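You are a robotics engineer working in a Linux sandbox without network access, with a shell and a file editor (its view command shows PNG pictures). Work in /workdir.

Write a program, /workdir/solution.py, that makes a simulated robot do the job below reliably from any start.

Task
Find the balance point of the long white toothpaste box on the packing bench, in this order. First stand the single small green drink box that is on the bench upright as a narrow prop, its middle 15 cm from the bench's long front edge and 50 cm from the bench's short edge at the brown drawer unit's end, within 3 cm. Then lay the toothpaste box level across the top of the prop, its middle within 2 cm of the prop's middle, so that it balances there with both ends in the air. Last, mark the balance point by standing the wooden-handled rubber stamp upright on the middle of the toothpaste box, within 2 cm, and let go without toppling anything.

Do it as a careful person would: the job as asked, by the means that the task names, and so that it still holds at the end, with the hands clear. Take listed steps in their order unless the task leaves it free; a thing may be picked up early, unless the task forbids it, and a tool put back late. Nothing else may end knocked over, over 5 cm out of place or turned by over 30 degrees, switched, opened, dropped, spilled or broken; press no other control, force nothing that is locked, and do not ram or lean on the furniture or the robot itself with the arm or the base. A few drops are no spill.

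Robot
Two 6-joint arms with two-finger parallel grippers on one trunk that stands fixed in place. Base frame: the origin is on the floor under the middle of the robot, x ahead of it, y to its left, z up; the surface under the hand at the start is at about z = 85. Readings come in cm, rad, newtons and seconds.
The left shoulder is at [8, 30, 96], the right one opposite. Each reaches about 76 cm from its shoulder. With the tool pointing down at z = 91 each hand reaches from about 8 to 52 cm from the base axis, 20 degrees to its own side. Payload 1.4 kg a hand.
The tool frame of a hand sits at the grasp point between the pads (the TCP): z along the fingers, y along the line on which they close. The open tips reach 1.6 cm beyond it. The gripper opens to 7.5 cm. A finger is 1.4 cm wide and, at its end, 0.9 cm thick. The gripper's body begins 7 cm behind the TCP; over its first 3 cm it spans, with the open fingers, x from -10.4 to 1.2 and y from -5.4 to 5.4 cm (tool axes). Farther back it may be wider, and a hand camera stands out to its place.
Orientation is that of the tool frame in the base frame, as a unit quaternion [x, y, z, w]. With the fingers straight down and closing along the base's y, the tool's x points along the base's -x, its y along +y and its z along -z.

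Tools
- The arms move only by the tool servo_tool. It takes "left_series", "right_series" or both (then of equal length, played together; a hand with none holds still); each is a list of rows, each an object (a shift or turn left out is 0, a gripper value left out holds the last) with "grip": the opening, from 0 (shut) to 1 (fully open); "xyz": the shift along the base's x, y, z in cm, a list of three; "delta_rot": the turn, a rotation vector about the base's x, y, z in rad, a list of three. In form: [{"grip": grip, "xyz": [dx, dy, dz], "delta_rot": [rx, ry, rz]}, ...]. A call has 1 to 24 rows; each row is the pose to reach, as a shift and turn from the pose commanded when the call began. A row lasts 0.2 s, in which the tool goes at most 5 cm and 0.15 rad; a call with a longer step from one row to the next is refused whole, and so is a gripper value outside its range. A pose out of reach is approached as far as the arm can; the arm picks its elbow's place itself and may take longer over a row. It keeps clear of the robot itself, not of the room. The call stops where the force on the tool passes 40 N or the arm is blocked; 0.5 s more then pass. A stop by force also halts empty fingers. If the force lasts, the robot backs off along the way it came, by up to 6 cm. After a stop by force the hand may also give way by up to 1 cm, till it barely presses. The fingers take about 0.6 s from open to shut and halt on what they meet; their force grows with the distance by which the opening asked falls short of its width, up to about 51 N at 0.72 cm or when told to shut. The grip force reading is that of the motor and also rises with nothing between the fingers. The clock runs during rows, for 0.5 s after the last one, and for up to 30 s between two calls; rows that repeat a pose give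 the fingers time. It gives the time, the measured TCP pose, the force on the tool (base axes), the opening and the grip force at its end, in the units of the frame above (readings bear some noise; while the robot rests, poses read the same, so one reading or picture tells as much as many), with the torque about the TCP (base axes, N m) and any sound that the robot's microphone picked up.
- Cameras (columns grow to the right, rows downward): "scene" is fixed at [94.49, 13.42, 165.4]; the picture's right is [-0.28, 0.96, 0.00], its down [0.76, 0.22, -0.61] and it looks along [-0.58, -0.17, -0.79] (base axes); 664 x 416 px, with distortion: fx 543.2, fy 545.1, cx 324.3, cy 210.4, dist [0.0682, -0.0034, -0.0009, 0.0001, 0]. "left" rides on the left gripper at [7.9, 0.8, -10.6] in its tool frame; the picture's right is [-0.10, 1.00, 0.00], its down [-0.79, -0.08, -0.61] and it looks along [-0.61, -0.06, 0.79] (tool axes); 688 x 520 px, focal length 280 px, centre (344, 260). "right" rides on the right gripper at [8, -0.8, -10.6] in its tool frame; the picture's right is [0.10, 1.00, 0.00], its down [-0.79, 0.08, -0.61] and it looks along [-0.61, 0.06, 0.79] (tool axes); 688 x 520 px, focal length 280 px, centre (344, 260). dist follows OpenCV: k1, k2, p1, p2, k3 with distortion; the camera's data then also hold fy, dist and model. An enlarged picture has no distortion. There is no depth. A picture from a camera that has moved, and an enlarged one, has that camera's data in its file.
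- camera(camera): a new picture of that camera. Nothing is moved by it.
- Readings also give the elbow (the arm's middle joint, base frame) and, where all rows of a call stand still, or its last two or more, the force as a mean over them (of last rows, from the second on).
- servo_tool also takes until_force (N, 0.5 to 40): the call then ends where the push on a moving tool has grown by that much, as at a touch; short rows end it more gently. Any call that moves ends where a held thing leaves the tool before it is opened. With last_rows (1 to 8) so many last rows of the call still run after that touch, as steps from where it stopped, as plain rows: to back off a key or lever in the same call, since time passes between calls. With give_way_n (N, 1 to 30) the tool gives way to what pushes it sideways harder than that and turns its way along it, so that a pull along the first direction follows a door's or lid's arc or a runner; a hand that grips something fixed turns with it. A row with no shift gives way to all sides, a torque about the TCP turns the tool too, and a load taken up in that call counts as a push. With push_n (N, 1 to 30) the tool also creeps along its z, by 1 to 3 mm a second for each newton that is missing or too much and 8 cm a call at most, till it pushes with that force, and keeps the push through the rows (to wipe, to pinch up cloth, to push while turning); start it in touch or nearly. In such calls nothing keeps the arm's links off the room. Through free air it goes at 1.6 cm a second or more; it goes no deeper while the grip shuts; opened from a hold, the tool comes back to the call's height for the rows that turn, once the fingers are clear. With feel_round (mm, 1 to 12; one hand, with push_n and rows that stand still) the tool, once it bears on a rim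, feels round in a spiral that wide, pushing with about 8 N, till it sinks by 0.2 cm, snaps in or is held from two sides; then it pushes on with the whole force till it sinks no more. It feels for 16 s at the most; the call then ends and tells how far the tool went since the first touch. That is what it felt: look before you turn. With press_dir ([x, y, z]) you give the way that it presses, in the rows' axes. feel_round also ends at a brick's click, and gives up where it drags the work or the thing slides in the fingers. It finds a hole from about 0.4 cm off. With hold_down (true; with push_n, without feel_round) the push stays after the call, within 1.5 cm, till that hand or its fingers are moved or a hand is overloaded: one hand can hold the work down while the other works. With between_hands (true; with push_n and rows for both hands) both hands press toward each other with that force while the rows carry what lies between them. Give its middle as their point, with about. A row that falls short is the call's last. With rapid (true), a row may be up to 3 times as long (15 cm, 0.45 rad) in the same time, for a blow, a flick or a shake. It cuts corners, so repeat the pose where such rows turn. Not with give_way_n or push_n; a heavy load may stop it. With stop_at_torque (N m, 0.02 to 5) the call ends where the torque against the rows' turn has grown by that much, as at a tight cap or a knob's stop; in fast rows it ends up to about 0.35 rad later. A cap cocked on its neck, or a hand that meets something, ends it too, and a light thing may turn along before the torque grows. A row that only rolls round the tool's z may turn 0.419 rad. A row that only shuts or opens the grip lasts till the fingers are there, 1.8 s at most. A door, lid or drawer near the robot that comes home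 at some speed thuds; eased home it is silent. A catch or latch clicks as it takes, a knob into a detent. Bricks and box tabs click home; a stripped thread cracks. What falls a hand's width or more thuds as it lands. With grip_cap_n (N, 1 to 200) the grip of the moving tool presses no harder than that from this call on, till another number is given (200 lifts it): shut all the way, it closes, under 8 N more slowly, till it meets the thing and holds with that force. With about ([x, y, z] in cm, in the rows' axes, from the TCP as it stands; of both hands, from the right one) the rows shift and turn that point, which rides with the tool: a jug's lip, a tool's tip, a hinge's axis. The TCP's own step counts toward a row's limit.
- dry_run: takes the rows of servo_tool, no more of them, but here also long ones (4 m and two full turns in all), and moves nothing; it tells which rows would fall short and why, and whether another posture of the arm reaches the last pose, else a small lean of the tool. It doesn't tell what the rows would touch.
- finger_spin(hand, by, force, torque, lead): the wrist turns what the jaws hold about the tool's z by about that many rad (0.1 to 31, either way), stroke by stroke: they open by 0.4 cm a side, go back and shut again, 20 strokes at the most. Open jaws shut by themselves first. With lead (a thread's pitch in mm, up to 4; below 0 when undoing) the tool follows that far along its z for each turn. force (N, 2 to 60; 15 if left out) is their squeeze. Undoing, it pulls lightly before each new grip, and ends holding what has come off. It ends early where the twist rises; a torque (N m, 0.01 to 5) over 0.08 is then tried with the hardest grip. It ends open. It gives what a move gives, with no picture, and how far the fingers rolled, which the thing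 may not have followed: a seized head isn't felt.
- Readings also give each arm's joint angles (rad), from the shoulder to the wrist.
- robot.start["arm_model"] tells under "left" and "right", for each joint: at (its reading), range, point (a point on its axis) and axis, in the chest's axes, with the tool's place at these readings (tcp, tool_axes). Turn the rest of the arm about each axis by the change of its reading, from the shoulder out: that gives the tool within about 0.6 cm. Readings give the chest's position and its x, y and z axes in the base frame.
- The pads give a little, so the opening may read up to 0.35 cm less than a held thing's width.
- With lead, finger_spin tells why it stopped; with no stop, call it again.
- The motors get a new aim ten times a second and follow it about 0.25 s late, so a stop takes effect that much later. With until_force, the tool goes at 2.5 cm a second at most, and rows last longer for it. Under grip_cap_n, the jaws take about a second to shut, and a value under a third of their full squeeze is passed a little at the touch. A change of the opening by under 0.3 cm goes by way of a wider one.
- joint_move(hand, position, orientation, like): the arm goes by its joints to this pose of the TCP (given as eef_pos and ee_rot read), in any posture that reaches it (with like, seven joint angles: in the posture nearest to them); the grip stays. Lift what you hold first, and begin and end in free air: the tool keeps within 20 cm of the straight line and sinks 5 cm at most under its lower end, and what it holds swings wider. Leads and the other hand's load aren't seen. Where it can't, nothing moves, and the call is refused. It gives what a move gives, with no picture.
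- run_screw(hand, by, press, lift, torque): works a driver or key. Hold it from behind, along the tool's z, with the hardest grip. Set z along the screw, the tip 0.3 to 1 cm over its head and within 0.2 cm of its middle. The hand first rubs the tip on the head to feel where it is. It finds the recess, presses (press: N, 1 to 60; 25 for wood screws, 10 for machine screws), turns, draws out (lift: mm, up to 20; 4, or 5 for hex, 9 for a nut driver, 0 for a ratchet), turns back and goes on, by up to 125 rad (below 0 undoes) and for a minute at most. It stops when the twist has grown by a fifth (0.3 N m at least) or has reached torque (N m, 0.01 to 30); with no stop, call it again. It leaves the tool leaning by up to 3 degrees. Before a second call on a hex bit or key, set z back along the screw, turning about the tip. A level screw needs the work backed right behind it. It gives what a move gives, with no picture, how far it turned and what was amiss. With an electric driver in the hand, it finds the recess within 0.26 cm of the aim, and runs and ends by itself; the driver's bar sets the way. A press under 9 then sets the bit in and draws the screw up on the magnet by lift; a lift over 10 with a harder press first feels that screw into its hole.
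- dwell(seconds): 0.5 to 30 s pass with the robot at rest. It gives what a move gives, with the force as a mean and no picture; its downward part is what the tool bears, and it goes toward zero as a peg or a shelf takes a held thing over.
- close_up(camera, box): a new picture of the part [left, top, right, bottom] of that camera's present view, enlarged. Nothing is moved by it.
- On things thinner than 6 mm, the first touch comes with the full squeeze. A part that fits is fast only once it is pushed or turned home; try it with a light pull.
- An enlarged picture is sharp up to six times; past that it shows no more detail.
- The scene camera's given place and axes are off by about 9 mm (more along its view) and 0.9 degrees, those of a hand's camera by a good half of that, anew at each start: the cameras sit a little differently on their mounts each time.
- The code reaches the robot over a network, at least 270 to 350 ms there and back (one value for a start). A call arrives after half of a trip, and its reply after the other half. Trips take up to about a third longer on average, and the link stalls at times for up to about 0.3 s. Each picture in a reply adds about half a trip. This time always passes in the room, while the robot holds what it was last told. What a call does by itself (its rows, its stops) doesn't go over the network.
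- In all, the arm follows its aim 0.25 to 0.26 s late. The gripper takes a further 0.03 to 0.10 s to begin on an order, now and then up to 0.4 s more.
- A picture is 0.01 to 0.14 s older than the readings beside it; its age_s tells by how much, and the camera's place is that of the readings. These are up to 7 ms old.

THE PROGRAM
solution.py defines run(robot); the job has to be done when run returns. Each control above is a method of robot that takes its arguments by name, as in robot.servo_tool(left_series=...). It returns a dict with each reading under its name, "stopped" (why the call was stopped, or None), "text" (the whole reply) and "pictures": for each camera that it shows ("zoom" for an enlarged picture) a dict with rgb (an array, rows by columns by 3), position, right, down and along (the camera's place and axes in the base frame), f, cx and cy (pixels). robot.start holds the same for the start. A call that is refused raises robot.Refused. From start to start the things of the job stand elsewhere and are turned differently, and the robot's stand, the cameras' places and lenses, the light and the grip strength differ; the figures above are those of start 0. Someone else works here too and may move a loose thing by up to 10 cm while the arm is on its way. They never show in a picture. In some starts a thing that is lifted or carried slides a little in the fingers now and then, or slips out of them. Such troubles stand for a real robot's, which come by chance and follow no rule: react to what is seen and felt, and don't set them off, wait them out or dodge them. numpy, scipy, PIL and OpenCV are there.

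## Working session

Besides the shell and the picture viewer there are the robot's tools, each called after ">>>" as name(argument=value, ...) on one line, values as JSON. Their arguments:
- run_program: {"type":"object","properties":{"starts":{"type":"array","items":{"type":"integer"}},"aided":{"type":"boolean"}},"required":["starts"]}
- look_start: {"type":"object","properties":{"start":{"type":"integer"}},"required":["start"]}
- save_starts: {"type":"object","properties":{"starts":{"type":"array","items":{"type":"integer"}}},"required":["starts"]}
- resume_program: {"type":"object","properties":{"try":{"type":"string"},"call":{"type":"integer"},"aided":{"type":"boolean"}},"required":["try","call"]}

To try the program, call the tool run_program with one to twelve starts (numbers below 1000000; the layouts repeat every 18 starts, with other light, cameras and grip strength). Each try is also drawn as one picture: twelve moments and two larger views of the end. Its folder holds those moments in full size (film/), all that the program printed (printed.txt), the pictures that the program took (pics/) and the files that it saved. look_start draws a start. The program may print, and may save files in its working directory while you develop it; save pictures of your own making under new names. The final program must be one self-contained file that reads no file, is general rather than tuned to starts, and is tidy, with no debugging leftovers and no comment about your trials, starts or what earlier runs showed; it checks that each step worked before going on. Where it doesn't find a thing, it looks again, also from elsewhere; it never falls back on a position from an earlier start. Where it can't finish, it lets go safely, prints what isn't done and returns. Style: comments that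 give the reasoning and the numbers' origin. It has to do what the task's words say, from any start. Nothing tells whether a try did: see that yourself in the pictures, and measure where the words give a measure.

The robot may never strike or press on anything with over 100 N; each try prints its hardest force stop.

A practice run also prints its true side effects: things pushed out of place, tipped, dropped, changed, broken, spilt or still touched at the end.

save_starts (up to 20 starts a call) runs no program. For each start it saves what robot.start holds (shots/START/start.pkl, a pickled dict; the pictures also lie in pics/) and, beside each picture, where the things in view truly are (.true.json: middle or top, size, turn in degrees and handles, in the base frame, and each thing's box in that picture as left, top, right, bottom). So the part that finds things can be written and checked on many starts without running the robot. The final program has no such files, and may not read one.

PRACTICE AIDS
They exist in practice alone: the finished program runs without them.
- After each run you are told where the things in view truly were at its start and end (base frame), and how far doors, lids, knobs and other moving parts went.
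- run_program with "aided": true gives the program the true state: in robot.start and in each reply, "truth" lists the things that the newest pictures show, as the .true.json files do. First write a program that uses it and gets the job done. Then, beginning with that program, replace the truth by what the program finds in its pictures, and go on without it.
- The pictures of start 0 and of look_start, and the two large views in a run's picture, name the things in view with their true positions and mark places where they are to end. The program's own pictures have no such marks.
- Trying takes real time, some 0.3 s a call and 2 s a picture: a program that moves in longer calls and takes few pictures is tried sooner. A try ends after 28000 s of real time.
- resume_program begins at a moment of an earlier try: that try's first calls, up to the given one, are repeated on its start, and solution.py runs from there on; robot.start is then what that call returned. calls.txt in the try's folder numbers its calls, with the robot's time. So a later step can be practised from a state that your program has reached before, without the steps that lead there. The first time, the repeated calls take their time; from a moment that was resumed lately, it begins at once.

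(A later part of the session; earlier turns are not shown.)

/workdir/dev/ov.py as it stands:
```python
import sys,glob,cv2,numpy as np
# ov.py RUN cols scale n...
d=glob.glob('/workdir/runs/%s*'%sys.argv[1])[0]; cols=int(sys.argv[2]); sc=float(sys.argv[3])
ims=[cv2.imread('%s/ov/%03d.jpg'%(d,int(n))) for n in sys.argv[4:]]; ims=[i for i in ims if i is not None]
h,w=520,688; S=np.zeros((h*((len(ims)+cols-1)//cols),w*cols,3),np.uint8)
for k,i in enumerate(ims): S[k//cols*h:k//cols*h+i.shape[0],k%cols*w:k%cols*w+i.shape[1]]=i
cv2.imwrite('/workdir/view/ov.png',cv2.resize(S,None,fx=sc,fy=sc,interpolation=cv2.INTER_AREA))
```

```bash
cd /workdir; for s in 17 101 102; do echo == $s; grep "PLAN\|SETBACK\|picked\|SABO\|slid" runs/014_start$s/trace.txt | cut -c1-130; done
```

```text
== 17
[ 19  83s] PLAN drink box right cost 2.8 tilt 55 to [49.74 -1.31 85.  ]
[ 43 116s]   slid 0.13
[ 43 116s] picked width 5.02
[ 71 163s] PLAN toothpaste box left cost 14.5 tilt 30 to [49.12 25.92 85.  ]
[ 82 208s] SETBACK the toothpaste box is not where it was
[111 309s] PLAN toothpaste box left cost 4.9 tilt 40 to [50.21 -1.41 97.54]
[135 348s]   slid 0.15
[135 348s] picked width 4.10
[165 408s] PLAN stamp right cost 0.3 tilt 55 to [ 50.17  -1.66 101.29]
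[188 445s]   slid 0.16
[188 445s] picked width 2.98
[199 463s] SETBACK a pose is out of the right arm's reach
[205 463s]   slid 0.02
[245 544s] PLAN stamp right cost 0.4 tilt 55 to [ 50.16  -1.73 101.31]
[267 580s]   slid 0.14
[267 580s] picked width 2.99
== 101
[ 19  65s] PLAN drink box right cost 1.6 tilt 45 to [43.92  4.24 85.  ]
[ 46  99s]   slid 0.09
[ 46  99s] picked width 3.63
[ 76 147s] PLAN toothpaste box left cost 11.4 tilt 30 to [44.61  4.71 97.54]
[ 80 163s] SETBACK the toothpaste box is not where it was
[ 84 174s] PLAN toothpaste box left cost 3.8 tilt 35 to [44.51  4.76 97.53]
[ 92 189s] SETBACK the toothpaste box is not where it was
[103 227s] PLAN toothpaste box left cost 11.1 tilt 30 to [44.45  4.82 97.53]
[111 248s] SETBACK the toothpaste box is not where it was
[115 259s] PLAN toothpaste box left cost 3.5 tilt 35 to [44.49  4.82 97.54]
[138 294s]   slid 0.12
[138 294s] picked width 4.10
[140 302s] SABOTAGE tooth (48.3 20.2 103.4 y-17 l13.5)
[142 307s] SETBACK the toothpaste box slipped out of the fingers
[143 309s] SETBACK a pose is out of the left arm's reach
[154 343s] PLAN toothpaste box left cost 3.6 tilt 35 to [44.52  4.86 97.54]
[187 391s]   slid 0.32
[187 391s] picked width 4.10
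[217 463s] PLAN stamp right cost 1.0 tilt 55 to [ 44.41   4.93 101.44]
[243 504s]   slid 0.38
[243 504s] picked width 2.98
== 102
[ 19  68s] PLAN drink box right cost 1.5 tilt 45 to [49.92 -1.56 85.  ]
[ 42  99s]   slid 0.02
[ 42  99s] picked width 3.64
[ 43 106s] SABOTAGE drink (55.8 -6.3 98.6 y17 l24.3)
[ 45 112s] SETBACK the drink box slipped out of the fingers
[ 56 132s] PLAN drink box right cost 4.4 tilt 30 to [49.66 -1.56 85.  ]
[ 75 160s]   slid 0.14
[ 75 160s] picked width 3.29
[ 75 160s] SETBACK a pose is out of the right arm's reach
[ 81 160s]   slid 0.05
[106 219s] PLAN drink box right cost 2.0 tilt 55 to [49.68 -1.64 85.  ]
[128 248s]   slid 0.10
[128 248s] picked width 3.52
[159 301s] PLAN toothpaste box left cost 3.3 tilt 45 to [50.08 -1.62 97.52]
[172 324s] SETBACK the toothpaste box is not where it was
[185 372s] PLAN toothpaste box left cost 4.2 tilt 45 to [50.38 -1.9  97.51]
[190 381s] SETBACK the toothpaste box is not where it was
[194 395s] PLAN toothpaste box left cost 3.7 tilt 45 to [50.43 -1.96 97.51]
[220 439s]   slid 0.29
[220 439s] picked width 4.10
[252 504s] PLAN stamp right cost 0.7 tilt 55 to [ 50.65  -2.03 101.37]
[281 547s]   slid 0.11
[281 547s] picked width 3.01
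```

```bash
cd /workdir; awk '/SABOTAGE/{f=1} f' runs/014_start100/trace.txt | grep -v "drink box (\|toothpaste box (" | cut -c1-170 | head -70
```

```text
[145 285s] SABOTAGE stamp (43.1 -3.6 107.2 y132 l2.8)
[147 291s] SETBACK the stamp slipped out of the fingers
[150 296s]     reach right (37.0 -3.7 114.5 y176 l122.3) miss [ 0.07 -0.07  0.21] 0.4 deg
[160 296s]     DROPPED scene stamp 0.71/0.36
[160 296s]   relocate stamp (45.3 -4.6 86.6 y18 l90.0) l0.67 true [45.7, -0.2, 86.6] y153.0 t89 err [-0.37 -4.45  0.  ]
[160 296s] review 
        stamp (45.3 -4.6 86.6 y18 l90.0) n1 true [45.7, -0.2, 86.6] y153.0 t89 err [-0.37 -4.45  0.  ] [45.22  8.15 85.  ]
[161 319s]     reach right (38.0 -34.0 113.0 y-142 l127.0) miss [-0.03 -0.1   0.49] 0.6 deg
[161 319s] PLAN stamp right cost 2.2 tilt 30 to [ 45.28   8.14 101.39]
[163 328s]     reach right (47.1 -10.1 93.5 y108 l150.0) miss [-0.36  0.01  0.47] 0.5 deg
[166 328s]   relocate stamp FAILED
[166 328s] SETBACK the stamp is not where it was
[176 328s]     DROPPED scene stamp 0.71/0.36
[176 328s]   relocate stamp (45.5 -4.4 86.6 y22 l90.0) l0.66 true [45.7, -0.2, 86.6] y153.0 t89 err [-0.19 -4.16  0.  ]
[176 328s] review 
        stamp (45.5 -4.4 86.6 y22 l90.0) n1 true [45.7, -0.2, 86.6] y153.0 t89 err [-0.19 -4.16  0.  ] [45.22  8.14 85.  ]
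[178 357s]     reach right (38.0 -34.0 113.0 y-142 l127.0) miss [ 0.41 -0.08 -0.55] 0.8 deg
[178 357s] PLAN stamp right cost 3.0 tilt 20 to [ 45.27   8.13 101.39]
[180 367s]     reach right (47.3 -8.7 94.0 y112 l160.0) miss [-0.25 -0.06  0.53] 0.9 deg
[183 367s]   relocate stamp FAILED
[183 367s] SETBACK the stamp is not where it was
[193 367s]     DROPPED left stamp 0.58/0.51
[193 367s]   relocate stamp (45.3 -2.3 86.6 y21 l90.0) s0.68 true [45.7, -0.2, 86.6] y153.0 t89 err [-0.41 -2.08 -0.  ]
[193 367s] review 
        stamp (45.3 -2.3 86.6 y21 l90.0) n1 true [45.7, -0.2, 86.6] y153.0 t89 err [-0.41 -2.08 -0.  ] [45.24  8.11 85.  ]
[195 396s]     reach right (38.0 -34.0 113.0 y-142 l127.0) miss [ 0.08  0.13 -0.44] 0.7 deg
[195 396s] PLAN stamp right cost 2.7 tilt 30 to [ 45.29   8.1  101.39]
[197 406s]     reach right (47.4 -7.6 93.5 y111 l150.0) miss [ 0.01 -0.08  0.44] 0.9 deg
[200 406s]     DROPPED left stamp 0.68/0.50
[200 406s]   relocate stamp (45.0 -2.5 86.6 y29 l90.0) s0.62 true [45.7, -0.2, 86.6] y153.0 t89 err [-0.68 -2.26 -0.  ]
[200 406s] SETBACK a pose is out of the right arm's reach
[203 406s]     DROPPED left stamp 0.66/0.51
[206 406s]     DROPPED left stamp 0.61/0.51
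[206 406s]     DROPPED scene stamp 0.71/0.37
[206 406s]   relocate stamp (45.2 -4.7 86.6 y13 l90.0) l0.60 true [45.7, -0.2, 86.6] y153.0 t89 err [-0.48 -4.53  0.  ]
[206 406s] review 
        stamp (45.2 -4.7 86.6 y13 l90.0) n1 true [45.7, -0.2, 86.6] y153.0 t89 err [-0.48 -4.53  0.  ] [45.24  8.1  85.  ]
[208 428s]     reach right (38.0 -34.0 113.0 y-142 l127.0) miss [ 0.05  0.1  -0.54] 0.7 deg
[208 428s] PLAN stamp right cost 1.9 tilt 30 to [ 45.29   8.08 101.39]
[210 438s]     reach right (46.5 -10.3 93.5 y103 l150.0) miss [-0.2  -0.14  0.7 ] 0.8 deg
[213 438s]     DROPPED left stamp 0.68/0.52
[213 438s]   relocate stamp (44.9 -2.5 86.6 y33 l90.0) s0.58 true [45.7, -0.2, 86.6] y153.0 t89 err [-0.76 -2.33 -0.  ]
[213 438s] SETBACK a pose is out of the right arm's reach
[216 438s]     DROPPED left stamp 0.60/0.52
[219 438s]     DROPPED left stamp 0.60/0.60
[219 438s]     DROPPED scene stamp 0.58/0.40
[219 438s]   relocate stamp (45.9 -3.7 86.6 y32 l90.0) l0.69 true [45.7, -0.2, 86.6] y153.0 t89 err [ 0.2  -3.47  0.  ]
[219 438s] review 
        stamp (45.9 -3.7 86.6 y32 l90.0) n1 true [45.7, -0.2, 86.6] y153.0 t89 err [ 0.2  -3.47  0.  ] [45.25  8.09 85.  ]
[221 460s]     reach right (38.0 -34.0 113.0 y-142 l127.0) miss [ 0.18  0.11 -0.68] 1.1 deg
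[221 460s] SETBACK no way found to move the stamp
[224 460s] review 
        stamp (45.8 -3.7 86.6 y33 l90.0) n2 true [45.7, -0.2, 86.6] y153.0 t89 err [ 0.15 -3.5  -0.  ] [45.23  8.06 85.  ]
[224 460s] SETBACK no way found to move the stamp
[227 460s] review 
        stamp (45.8 -3.7 86.6 y33 l90.0) n3 true [45.7, -0.2, 86.6] y153.0 t89 err [ 0.12 -3.53 -0.  ] [45.22  8.05 85.  ]
[227 460s] SETBACK no way found to move the stamp
[230 460s] review 
        stamp (45.8 -3.7 86.6 y33 l90.0) n4 true [45.7, -0.2, 86.6] y153.0 t89 err [ 0.11 -3.54 -0.  ] [45.22  8.05 85.  ]
[230 460s] SETBACK no way found to move the stamp
[233 460s] review 
        stamp (45.8 -3.8 86.6 y33 l90.0) n5 true [45.7, -0.2, 86.6] y153.0 t89 err [ 0.11 -3.55 -0.  ] [45.21  8.04 85.  ]
[233 460s] SETBACK no way found to move the stamp
[236 460s] review 
        stamp (45.8 -3.8 86.6 y33 l90.0) n6 true [45.7, -0.2, 86.6] y153.0 t89 err [ 0.1  -3.57 -0.  ] [45.21  8.04 85.  ]
[236 460s] SETBACK no way found to move the stamp
[239 460s] review 
        stamp (45.8 -3.8 86.6 y33 l90.0) n7 true [45.7, -0.2, 86.6] y153.0 t89 err [ 0.1  -3.59 -0.  ] [45.21  8.03 85.  ]
[239 460s] SETBACK no way found to move the stamp
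[242 460s] review 
```

```bash
cd /workdir; python dev/ov.py 014_start100 3 0.75 151 152 153 157 158 159 160 164 165 166 167 168
```

```text
(no output)
```

View /workdir/view/ov.png

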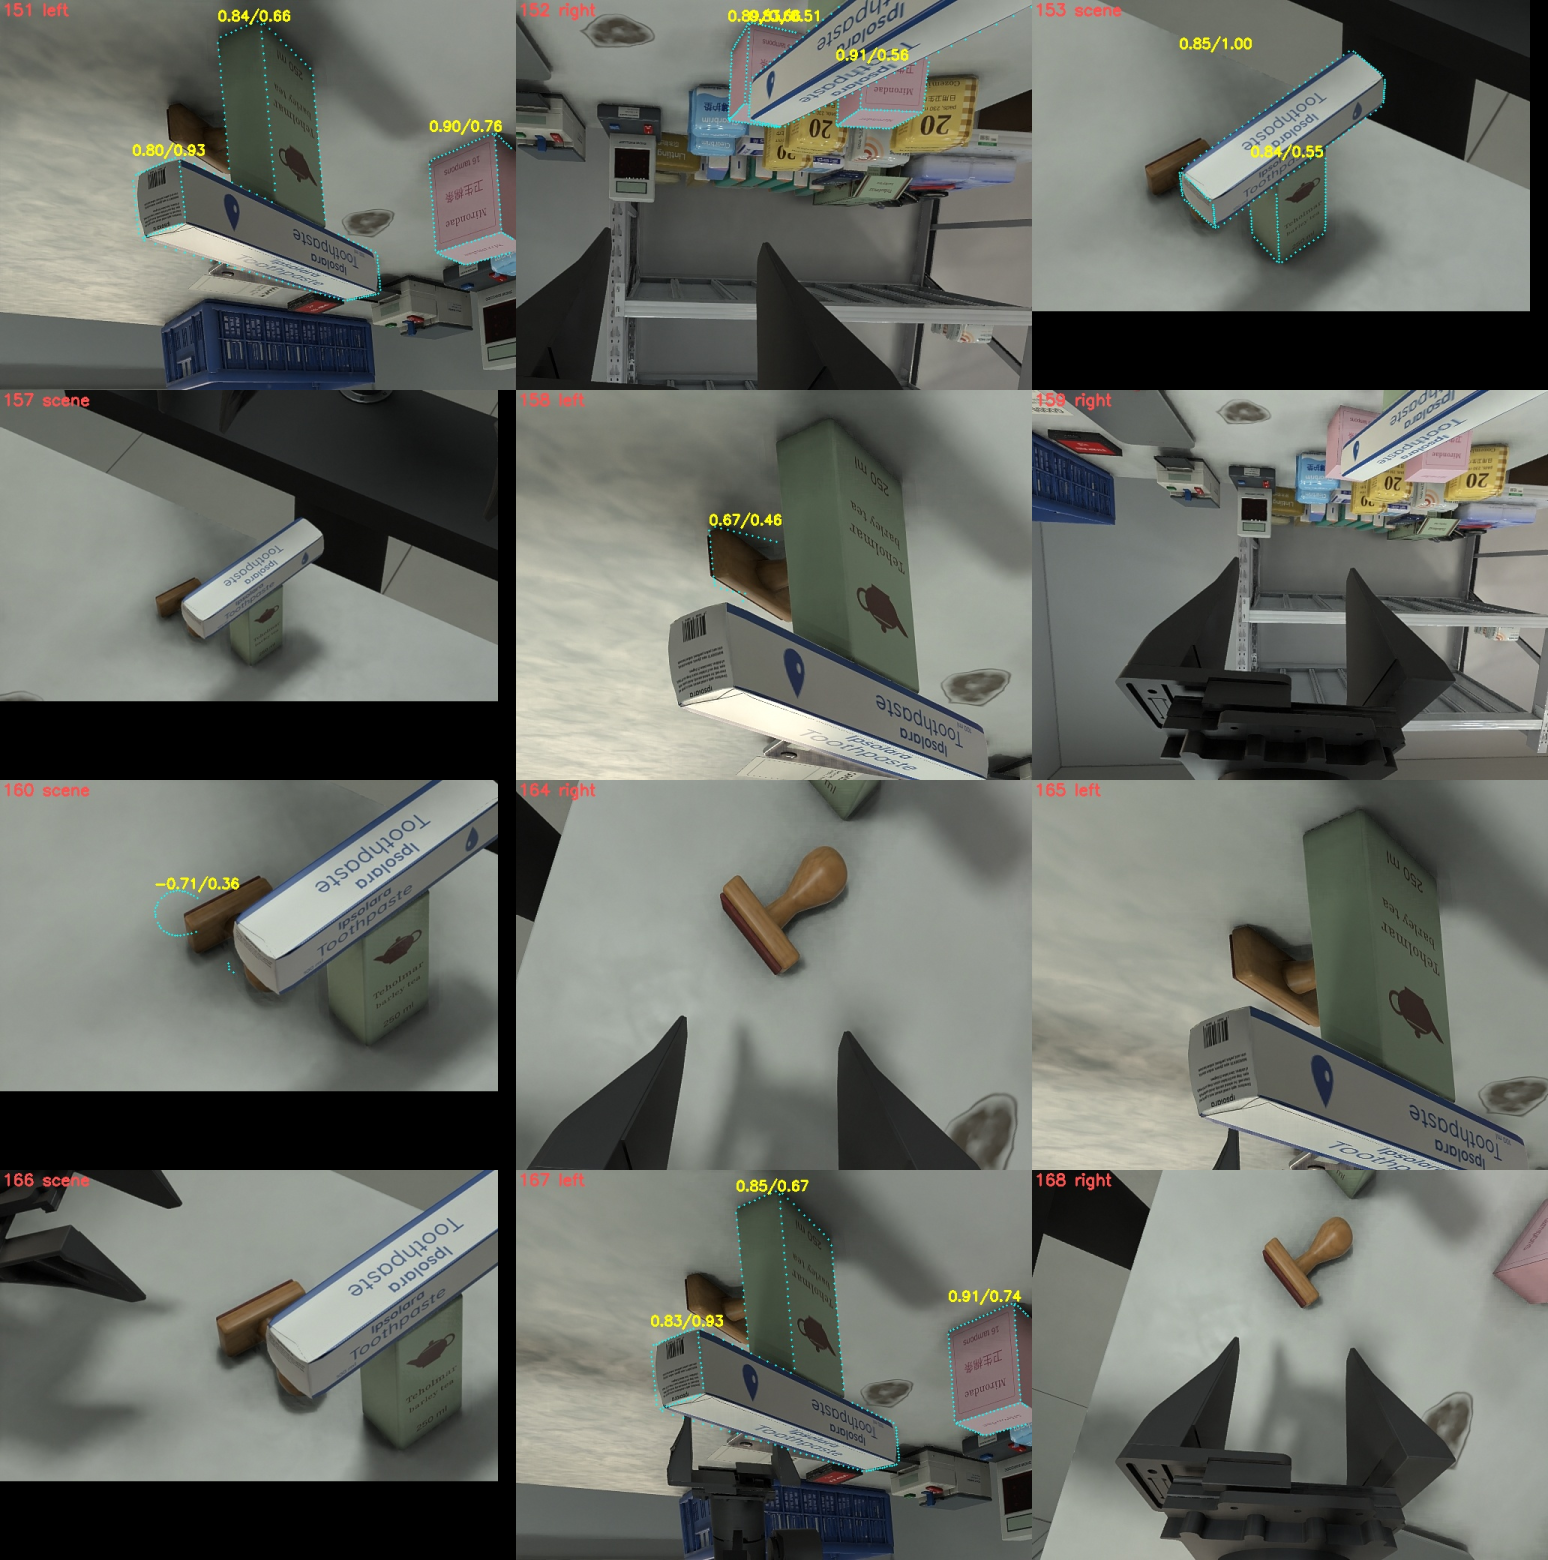

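```bash
cd /workdir; awk -F'[][ ]+' '$2>=186 && $2<=200' runs/014_start17/trace.txt | cut -c1-180; echo; awk '/^\[ 7[1-9]|^\[ 8[0-9]|^\[ 9[0-9]|^\[1[01][0-9]/' runs/014_start17/trace.txt | grep -v "reach\|emblem" | cut -c1-180 | head -24; echo; awk '/^\[ 7[6-9]|^\[ 8[0-9]|^\[ 9[0-9]|^\[1[01][0-9]/' runs/014_start101/trace.txt | grep -v "reach\|emblem" | cut -c1-180 | head -24
```

```text
[188 445s]   held (47.8 -12.6 92.2 y146 l9.3) r0.75 l0.60 grasp [1.46 0.02 1.35] true [48.2, -12.4, 92.3] y149.0 t0 err [-0.36 -0.19 -0.1 ]
[188 445s]   slid 0.16
[188 445s] picked width 2.98
[189 452s]     reach right (47.7 -12.8 109.0 y-133 l130.4) miss [ 0.29  0.08 -0.06] 0.3 deg
[191 456s]     reach right (50.3 -1.7 110.7 y-140 l135.0) miss [-0.03  0.   -0.13] 0.5 deg
[194 456s]   held (50.5 -1.2 108.6 y132 l10.0) r0.81 l0.61 s0.90 grasp [1.57 0.02 1.48] true [50.5, -1.3, 108.7] y133.0 t9 err [-0.03  0.06 -0.1 ]
[196 463s]     reach right (49.9 -1.9 109.8 y-142 l125.7) miss [0.03 0.01 0.03] 0.2 deg
[199 463s]   held (49.0 -2.4 107.8 y125 l23.7) r0.73 s0.93 grasp [ 1.9  -0.03  0.59] true [49.9, -1.7, 107.7] y132.0 t1 err [-0.85 -0.74  0.13]
[199 463s] SETBACK a pose is out of the right arm's reach

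[ 71 163s] PLAN toothpaste box left cost 14.5 tilt 30 to [49.12 25.92 85.  ]
[ 76 201s]   relocate toothpaste box (54.5 14.7 87.1 y50 l90.0) l0.71 r0.85 s0.80 true [54.7, 15.0, 86.9] y-130.0 t0 err [-0.2 -0.3  0.2]
[ 82 208s]   relocate toothpaste box FAILED
[ 82 208s] SETBACK the toothpaste box is not where it was
[ 92 208s]   relocate toothpaste box FAILED
[ 95 208s]   relocate toothpaste box FAILED
[ 98 208s]   relocate toothpaste box FAILED
[109 208s]     DROPPED left toothpaste box 0.81/0.51
[109 208s]   relocate toothpaste box (48.2 13.3 86.9 y50 l0.0) r0.83 s0.82 true [48.3, 13.1, 86.9] y-130.0 t0 err [-0.1   0.17 -0.02]
[109 208s] review 
[111 309s] PLAN toothpaste box left cost 4.9 tilt 40 to [50.21 -1.41 97.54]
[116 324s]   relocate toothpaste box (48.2 13.3 86.9 y50 l0.1) l0.69 r0.85 s0.76 true [48.3, 13.1, 86.9] y-130.0 t0 err [-0.05  0.21 -0.  ]

[ 76 147s] PLAN toothpaste box left cost 11.4 tilt 30 to [44.61  4.71 97.54]
[ 80 163s]   relocate toothpaste box (49.6 17.7 86.9 y177 l0.0) l0.86 r0.83 s0.70 true [50.1, 17.2, 86.9] y176.0 t0 err [-0.48  0.51  0.  ]
[ 80 163s] SETBACK the toothpaste box is not where it was
[ 83 163s] review 
[ 84 174s] PLAN toothpaste box left cost 3.8 tilt 35 to [44.51  4.76 97.53]
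[ 88 183s]   relocate toothpaste box (49.4 17.7 86.9 y177 l0.0) l0.92 r0.82 s0.70 true [50.1, 17.2, 86.9] y176.0 t0 err [-0.66  0.54 -0.01]
[ 92 189s]   relocate toothpaste box FAILED
[ 92 189s] SETBACK the toothpaste box is not where it was
[102 189s]     DROPPED right toothpaste box 0.75/0.78
[102 189s]   relocate toothpaste box (50.1 26.6 87.1 y-3 l90.0) l0.82 s0.86 true [50.6, 26.0, 86.9] y176.0 t0 err [-0.45  0.56  0.18]
[102 189s] review 
[103 227s] PLAN toothpaste box left cost 11.1 tilt 30 to [44.45  4.82 97.53]
[107 241s]   relocate toothpaste box (50.0 26.6 87.1 y-3 l90.0) l0.72 r0.71 s0.81 true [50.6, 26.0, 86.9] y176.0 t0 err [-0.58  0.58  0.19]
[111 248s]   relocate toothpaste box (50.1 26.6 86.9 y-3 l0.1) l0.79 r0.81 s0.85 true [50.6, 26.0, 86.9] y176.0 t0 err [-0.45  0.64  0.03]
[111 248s] SETBACK the toothpaste box is not where it was
[114 248s] review 
[115 259s] PLAN toothpaste box left cost 3.5 tilt 35 to [44.49  4.82 97.54]
[119 266s]   relocate toothpaste box (50.0 26.6 86.9 y-4 l0.0) l0.90 r0.80 s0.83 true [50.6, 26.0, 86.9] y176.0 t0 err [-0.62  0.59  0.01]
```

```bash
cd /workdir; awk '/^\[ 5[4-9]|^\[ 6[0-9]|^\[ 7[0-9]|^\[ 8[0-9]/' runs/014_start102/trace.txt | grep -v "emblem" | cut -c1-180 | head -24; echo;  awk '/^\[1[5-9][0-9]/' runs/014_start102/trace.txt | grep -v "reach\|emblem" | cut -c1-180 | head -24
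```

```text
[ 55 117s]   relocate drink box (47.0 -8.5 87.7 y-168 l90.1) l0.59 s0.85 true [47.4, -7.7, 87.7] yNone tNone err [-0.38 -0.79 -0.02]
[ 55 117s] review 
[ 56 132s]     reach right (38.0 -34.0 113.0 y-142 l127.0) miss [-0.15 -0.17 -0.38] 0.8 deg
[ 56 132s] PLAN drink box right cost 4.4 tilt 30 to [49.66 -1.56 85.  ]
[ 57 140s]     reach right (41.1 -9.6 102.0 y-170 l150.0) miss [-0.3  -0.03  0.45] 0.4 deg
[ 60 140s]   relocate drink box (47.0 -8.5 87.7 y-176 l90.1) r0.89 l0.59 s0.85 true [47.4, -7.7, 87.7] yNone tNone err [-0.39 -0.78 -0.02]
[ 61 145s]     reach right (41.1 -9.6 93.7 y-170 l150.0) miss [0.25 0.4  0.54] 1.0 deg
[ 64 145s]   relocate drink box (47.0 -8.5 87.7 y-173 l90.1) r0.89 l0.62 s0.85 true [47.4, -7.7, 87.7] yNone tNone err [-0.4  -0.77 -0.02]
[ 66 151s]     reach right (44.5 -8.9 88.4 y-170 l150.0) miss [-0.11 -0.14 -0.35] 0.5 deg
[ 69 151s]   relocate drink box (47.0 -8.5 87.7 y177 l90.2) r0.76 l0.70 s0.83 true [47.4, -7.7, 87.7] yNone tNone err [-0.41 -0.76 -0.03]
[ 72 160s]     reach right (44.6 -8.8 91.8 y-170 l150.3) miss [0.12 0.07 0.04] 0.1 deg
[ 75 160s]   held (47.1 -8.3 91.1 y-14 l89.5) r0.82 l0.68 s0.86 grasp [-1.68  0.01  1.7 ] true [47.5, -7.5, 91.0] yNone tNone err [-0.44 -0.81  0.05]
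[ 75 160s]   slid 0.14
[ 75 160s] picked width 3.29
[ 75 160s] SETBACK a pose is out of the right arm's reach
[ 78 160s] review 
[ 81 160s]   held (47.1 -8.3 91.1 y-26 l89.7) r0.81 l0.67 s0.85 grasp [-1.72  0.01  1.72] true [47.5, -7.5, 91.1] yNone tNone err [-0.39 -0.79  0.  ]
[ 81 160s]   slid 0.05
[ 82 176s]     reach right (46.6 -15.7 103.0 y138 l149.9) miss [-0.01  0.16  0.84] 1.7 deg
[ 83 181s]     reach right (48.3 -22.7 97.1 y71 l120.1) miss [ 0.25  0.06 -0.39] 0.7 deg
[ 86 181s]   held (48.9 -22.2 94.2 y-112 l0.8) r0.89 l0.83 s0.90 grasp [-1.84  0.07  1.66] true [49.4, -21.3, 94.0] yNone tNone err [-0.55 -0.9   0.19]
[ 86 181s]   lined up 2.5 [ 0.32 -0.11  2.94]
[ 88 188s]     reach right (48.3 -22.6 94.7 y73 l120.1) miss [-0.05  0.01  0.07] 0.2 deg

[153 284s]   held (50.1 -1.5 91.3 y-156 l0.9) r0.91 l0.84 s0.85 grasp [1.83 0.1  1.16] true [50.3, -0.9, 91.2] yNone tNone err [-0.23 -0.62  0.11]
[158 292s] review 
[159 301s] PLAN toothpaste box left cost 3.3 tilt 45 to [50.08 -1.62 97.52]
[163 310s]   relocate toothpaste box (52.5 12.6 86.9 y119 l0.2) l0.77 r0.88 s0.81 true [52.5, 13.5, 86.9] y120.0 t0 err [-0.02 -0.89  0.01]
[167 316s]   relocate toothpaste box (52.6 12.5 86.9 y119 l0.2) l0.57 r0.87 s0.83 true [52.5, 13.5, 86.9] y120.0 t0 err [ 0.08 -1.    0.  ]
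[172 324s]   relocate toothpaste box FAILED
[172 324s] SETBACK the toothpaste box is not where it was
[184 331s]   relocate toothpaste box (61.0 15.0 86.9 y121 l180.0) l0.70 r0.83 s0.83 true [60.7, 16.1, 86.9] y122.0 t0 err [ 0.3  -1.11 -0.03]
[184 331s] review 
[185 372s] PLAN toothpaste box left cost 4.2 tilt 45 to [50.38 -1.9  97.51]
[190 381s]   relocate toothpaste box (61.1 15.0 86.9 y121 l0.1) l0.77 r0.67 s0.79 true [60.7, 16.1, 86.9] y122.0 t0 err [ 0.39 -1.12  0.  ]
[190 381s] SETBACK the toothpaste box is not where it was
[193 381s] review 
[194 395s] PLAN toothpaste box left cost 3.7 tilt 45 to [50.43 -1.96 97.51]
[198 403s]   relocate toothpaste box (61.1 14.9 86.9 y121 l0.1) l0.78 r0.68 s0.79 true [60.7, 16.1, 86.9] y122.0 t0 err [ 0.42 -1.18 -0.01]
```

```bash
cd /workdir; python dev/ov.py 014_start17 3 0.6 186 187 188 192 193 194 197 198 199; awk -F'[][ ]+' '$2>=166 && $2<=187' runs/014_start17/trace.txt | grep -v "reach" | cut -c1-180;  awk -F'[][ ]+' '$2>=200 && $2<=300' runs/014_start17/trace.txt | grep "held" | cut -c1-180
```

```text
[169 420s]   relocate stamp (48.0 -12.8 88.9 y147 l0.2) r0.95 l0.67 true [48.4, -12.5, 88.9] y148.0 t0 err [-0.41 -0.28  0.  ]
[173 426s]   relocate stamp (48.2 -12.5 88.9 y146 l0.1) r0.82 l0.67 true [48.4, -12.5, 88.9] y148.0 t0 err [-0.24 -0.03  0.  ]
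[177 431s]   relocate stamp (48.2 -12.5 88.9 y145 l0.1) r0.82 l0.65 true [48.4, -12.5, 88.9] y148.0 t0 err [-0.19 -0.05 -0.01]
[182 436s]   relocate stamp (48.2 -12.5 88.9 y144 l0.1) r0.81 l0.65 true [48.4, -12.5, 88.9] y148.0 t0 err [-0.18  0.01 -0.  ]
[205 463s]   held (49.0 -2.6 107.8 y125 l25.6) r0.73 s0.93 grasp [ 1.92 -0.03  0.6 ] true [49.9, -1.7, 107.8] y132.0 t1 err [-0.94 -0.85  0.03]
[210 483s]   held (46.0 -21.7 92.1 y99 l28.5) r0.90 l0.77 grasp [1.35 0.03 1.74] true [46.1, -21.5, 92.4] y102.0 t23 err [-0.08 -0.22 -0.27]
[215 492s]   held (44.4 -22.0 91.2 y96 l6.2) r0.89 l0.52 s0.75 grasp [1.53 0.01 1.4 ] true [44.6, -21.9, 91.4] y98.0 t5 err [-0.15 -0.09 -0.23]
[220 500s]   held (44.9 -22.0 91.3 y96 l5.5) r0.90 l0.58 grasp [1.43 0.02 1.56] true [45.0, -21.8, 91.7] y98.0 t1 err [-0.08 -0.15 -0.37]
[225 508s]   held (44.8 -22.0 91.3 y97 l1.2) r0.90 l0.57 grasp [1.44 0.01 1.55] true [44.8, -22.0, 91.6] y97.0 t4 err [ 0.   -0.02 -0.34]
[230 516s]   held (44.8 -22.0 89.9 y95 l1.0) r0.90 l0.56 grasp [1.43 0.03 1.54] true [44.8, -21.9, 90.2] y96.0 t3 err [ 0.04 -0.07 -0.32]
[238 526s]   held (45.3 -21.8 88.7 y97 l1.5) r0.89 l0.59 grasp [1.42 0.03 1.62] true [45.2, -21.7, 89.0] y97.0 t5 err [ 0.11 -0.08 -0.28]
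[267 580s]   held (45.5 -21.6 92.2 y98 l3.3) r0.79 l0.66 s0.90 grasp [1.92 0.   1.39] true [45.6, -21.6, 92.3] y97.0 t0 err [-0.11 -0.02 -0.14]
[272 590s]   held (50.0 -2.3 109.4 y142 l2.6) r0.81 l0.77 s0.92 grasp [1.95 0.01 1.4 ] true [50.0, -2.4, 109.5] y142.0 t3 err [ 0.05  0.07 -0.1 ]
[278 598s]   held (50.2 -1.5 107.6 y143 l0.5) r0.84 l0.76 s0.93 grasp [1.97 0.   1.51] true [50.1, -1.5, 107.7] y143.0 t1 err [ 0.08 -0.   -0.07]
[283 605s]   held (50.3 -1.7 106.0 y143 l0.5) r0.83 l0.72 s0.90 grasp [1.96 0.02 1.58] true [50.2, -1.7, 106.1] y143.0 t2 err [ 0.06  0.02 -0.12]
[290 614s]   held (50.5 -1.8 105.0 y141 l0.5) r0.82 l0.70 s0.88 grasp [ 2.   -0.    1.56] true [50.3, -1.8, 105.2] y143.0 t2 err [ 0.17 -0.02 -0.19]
```

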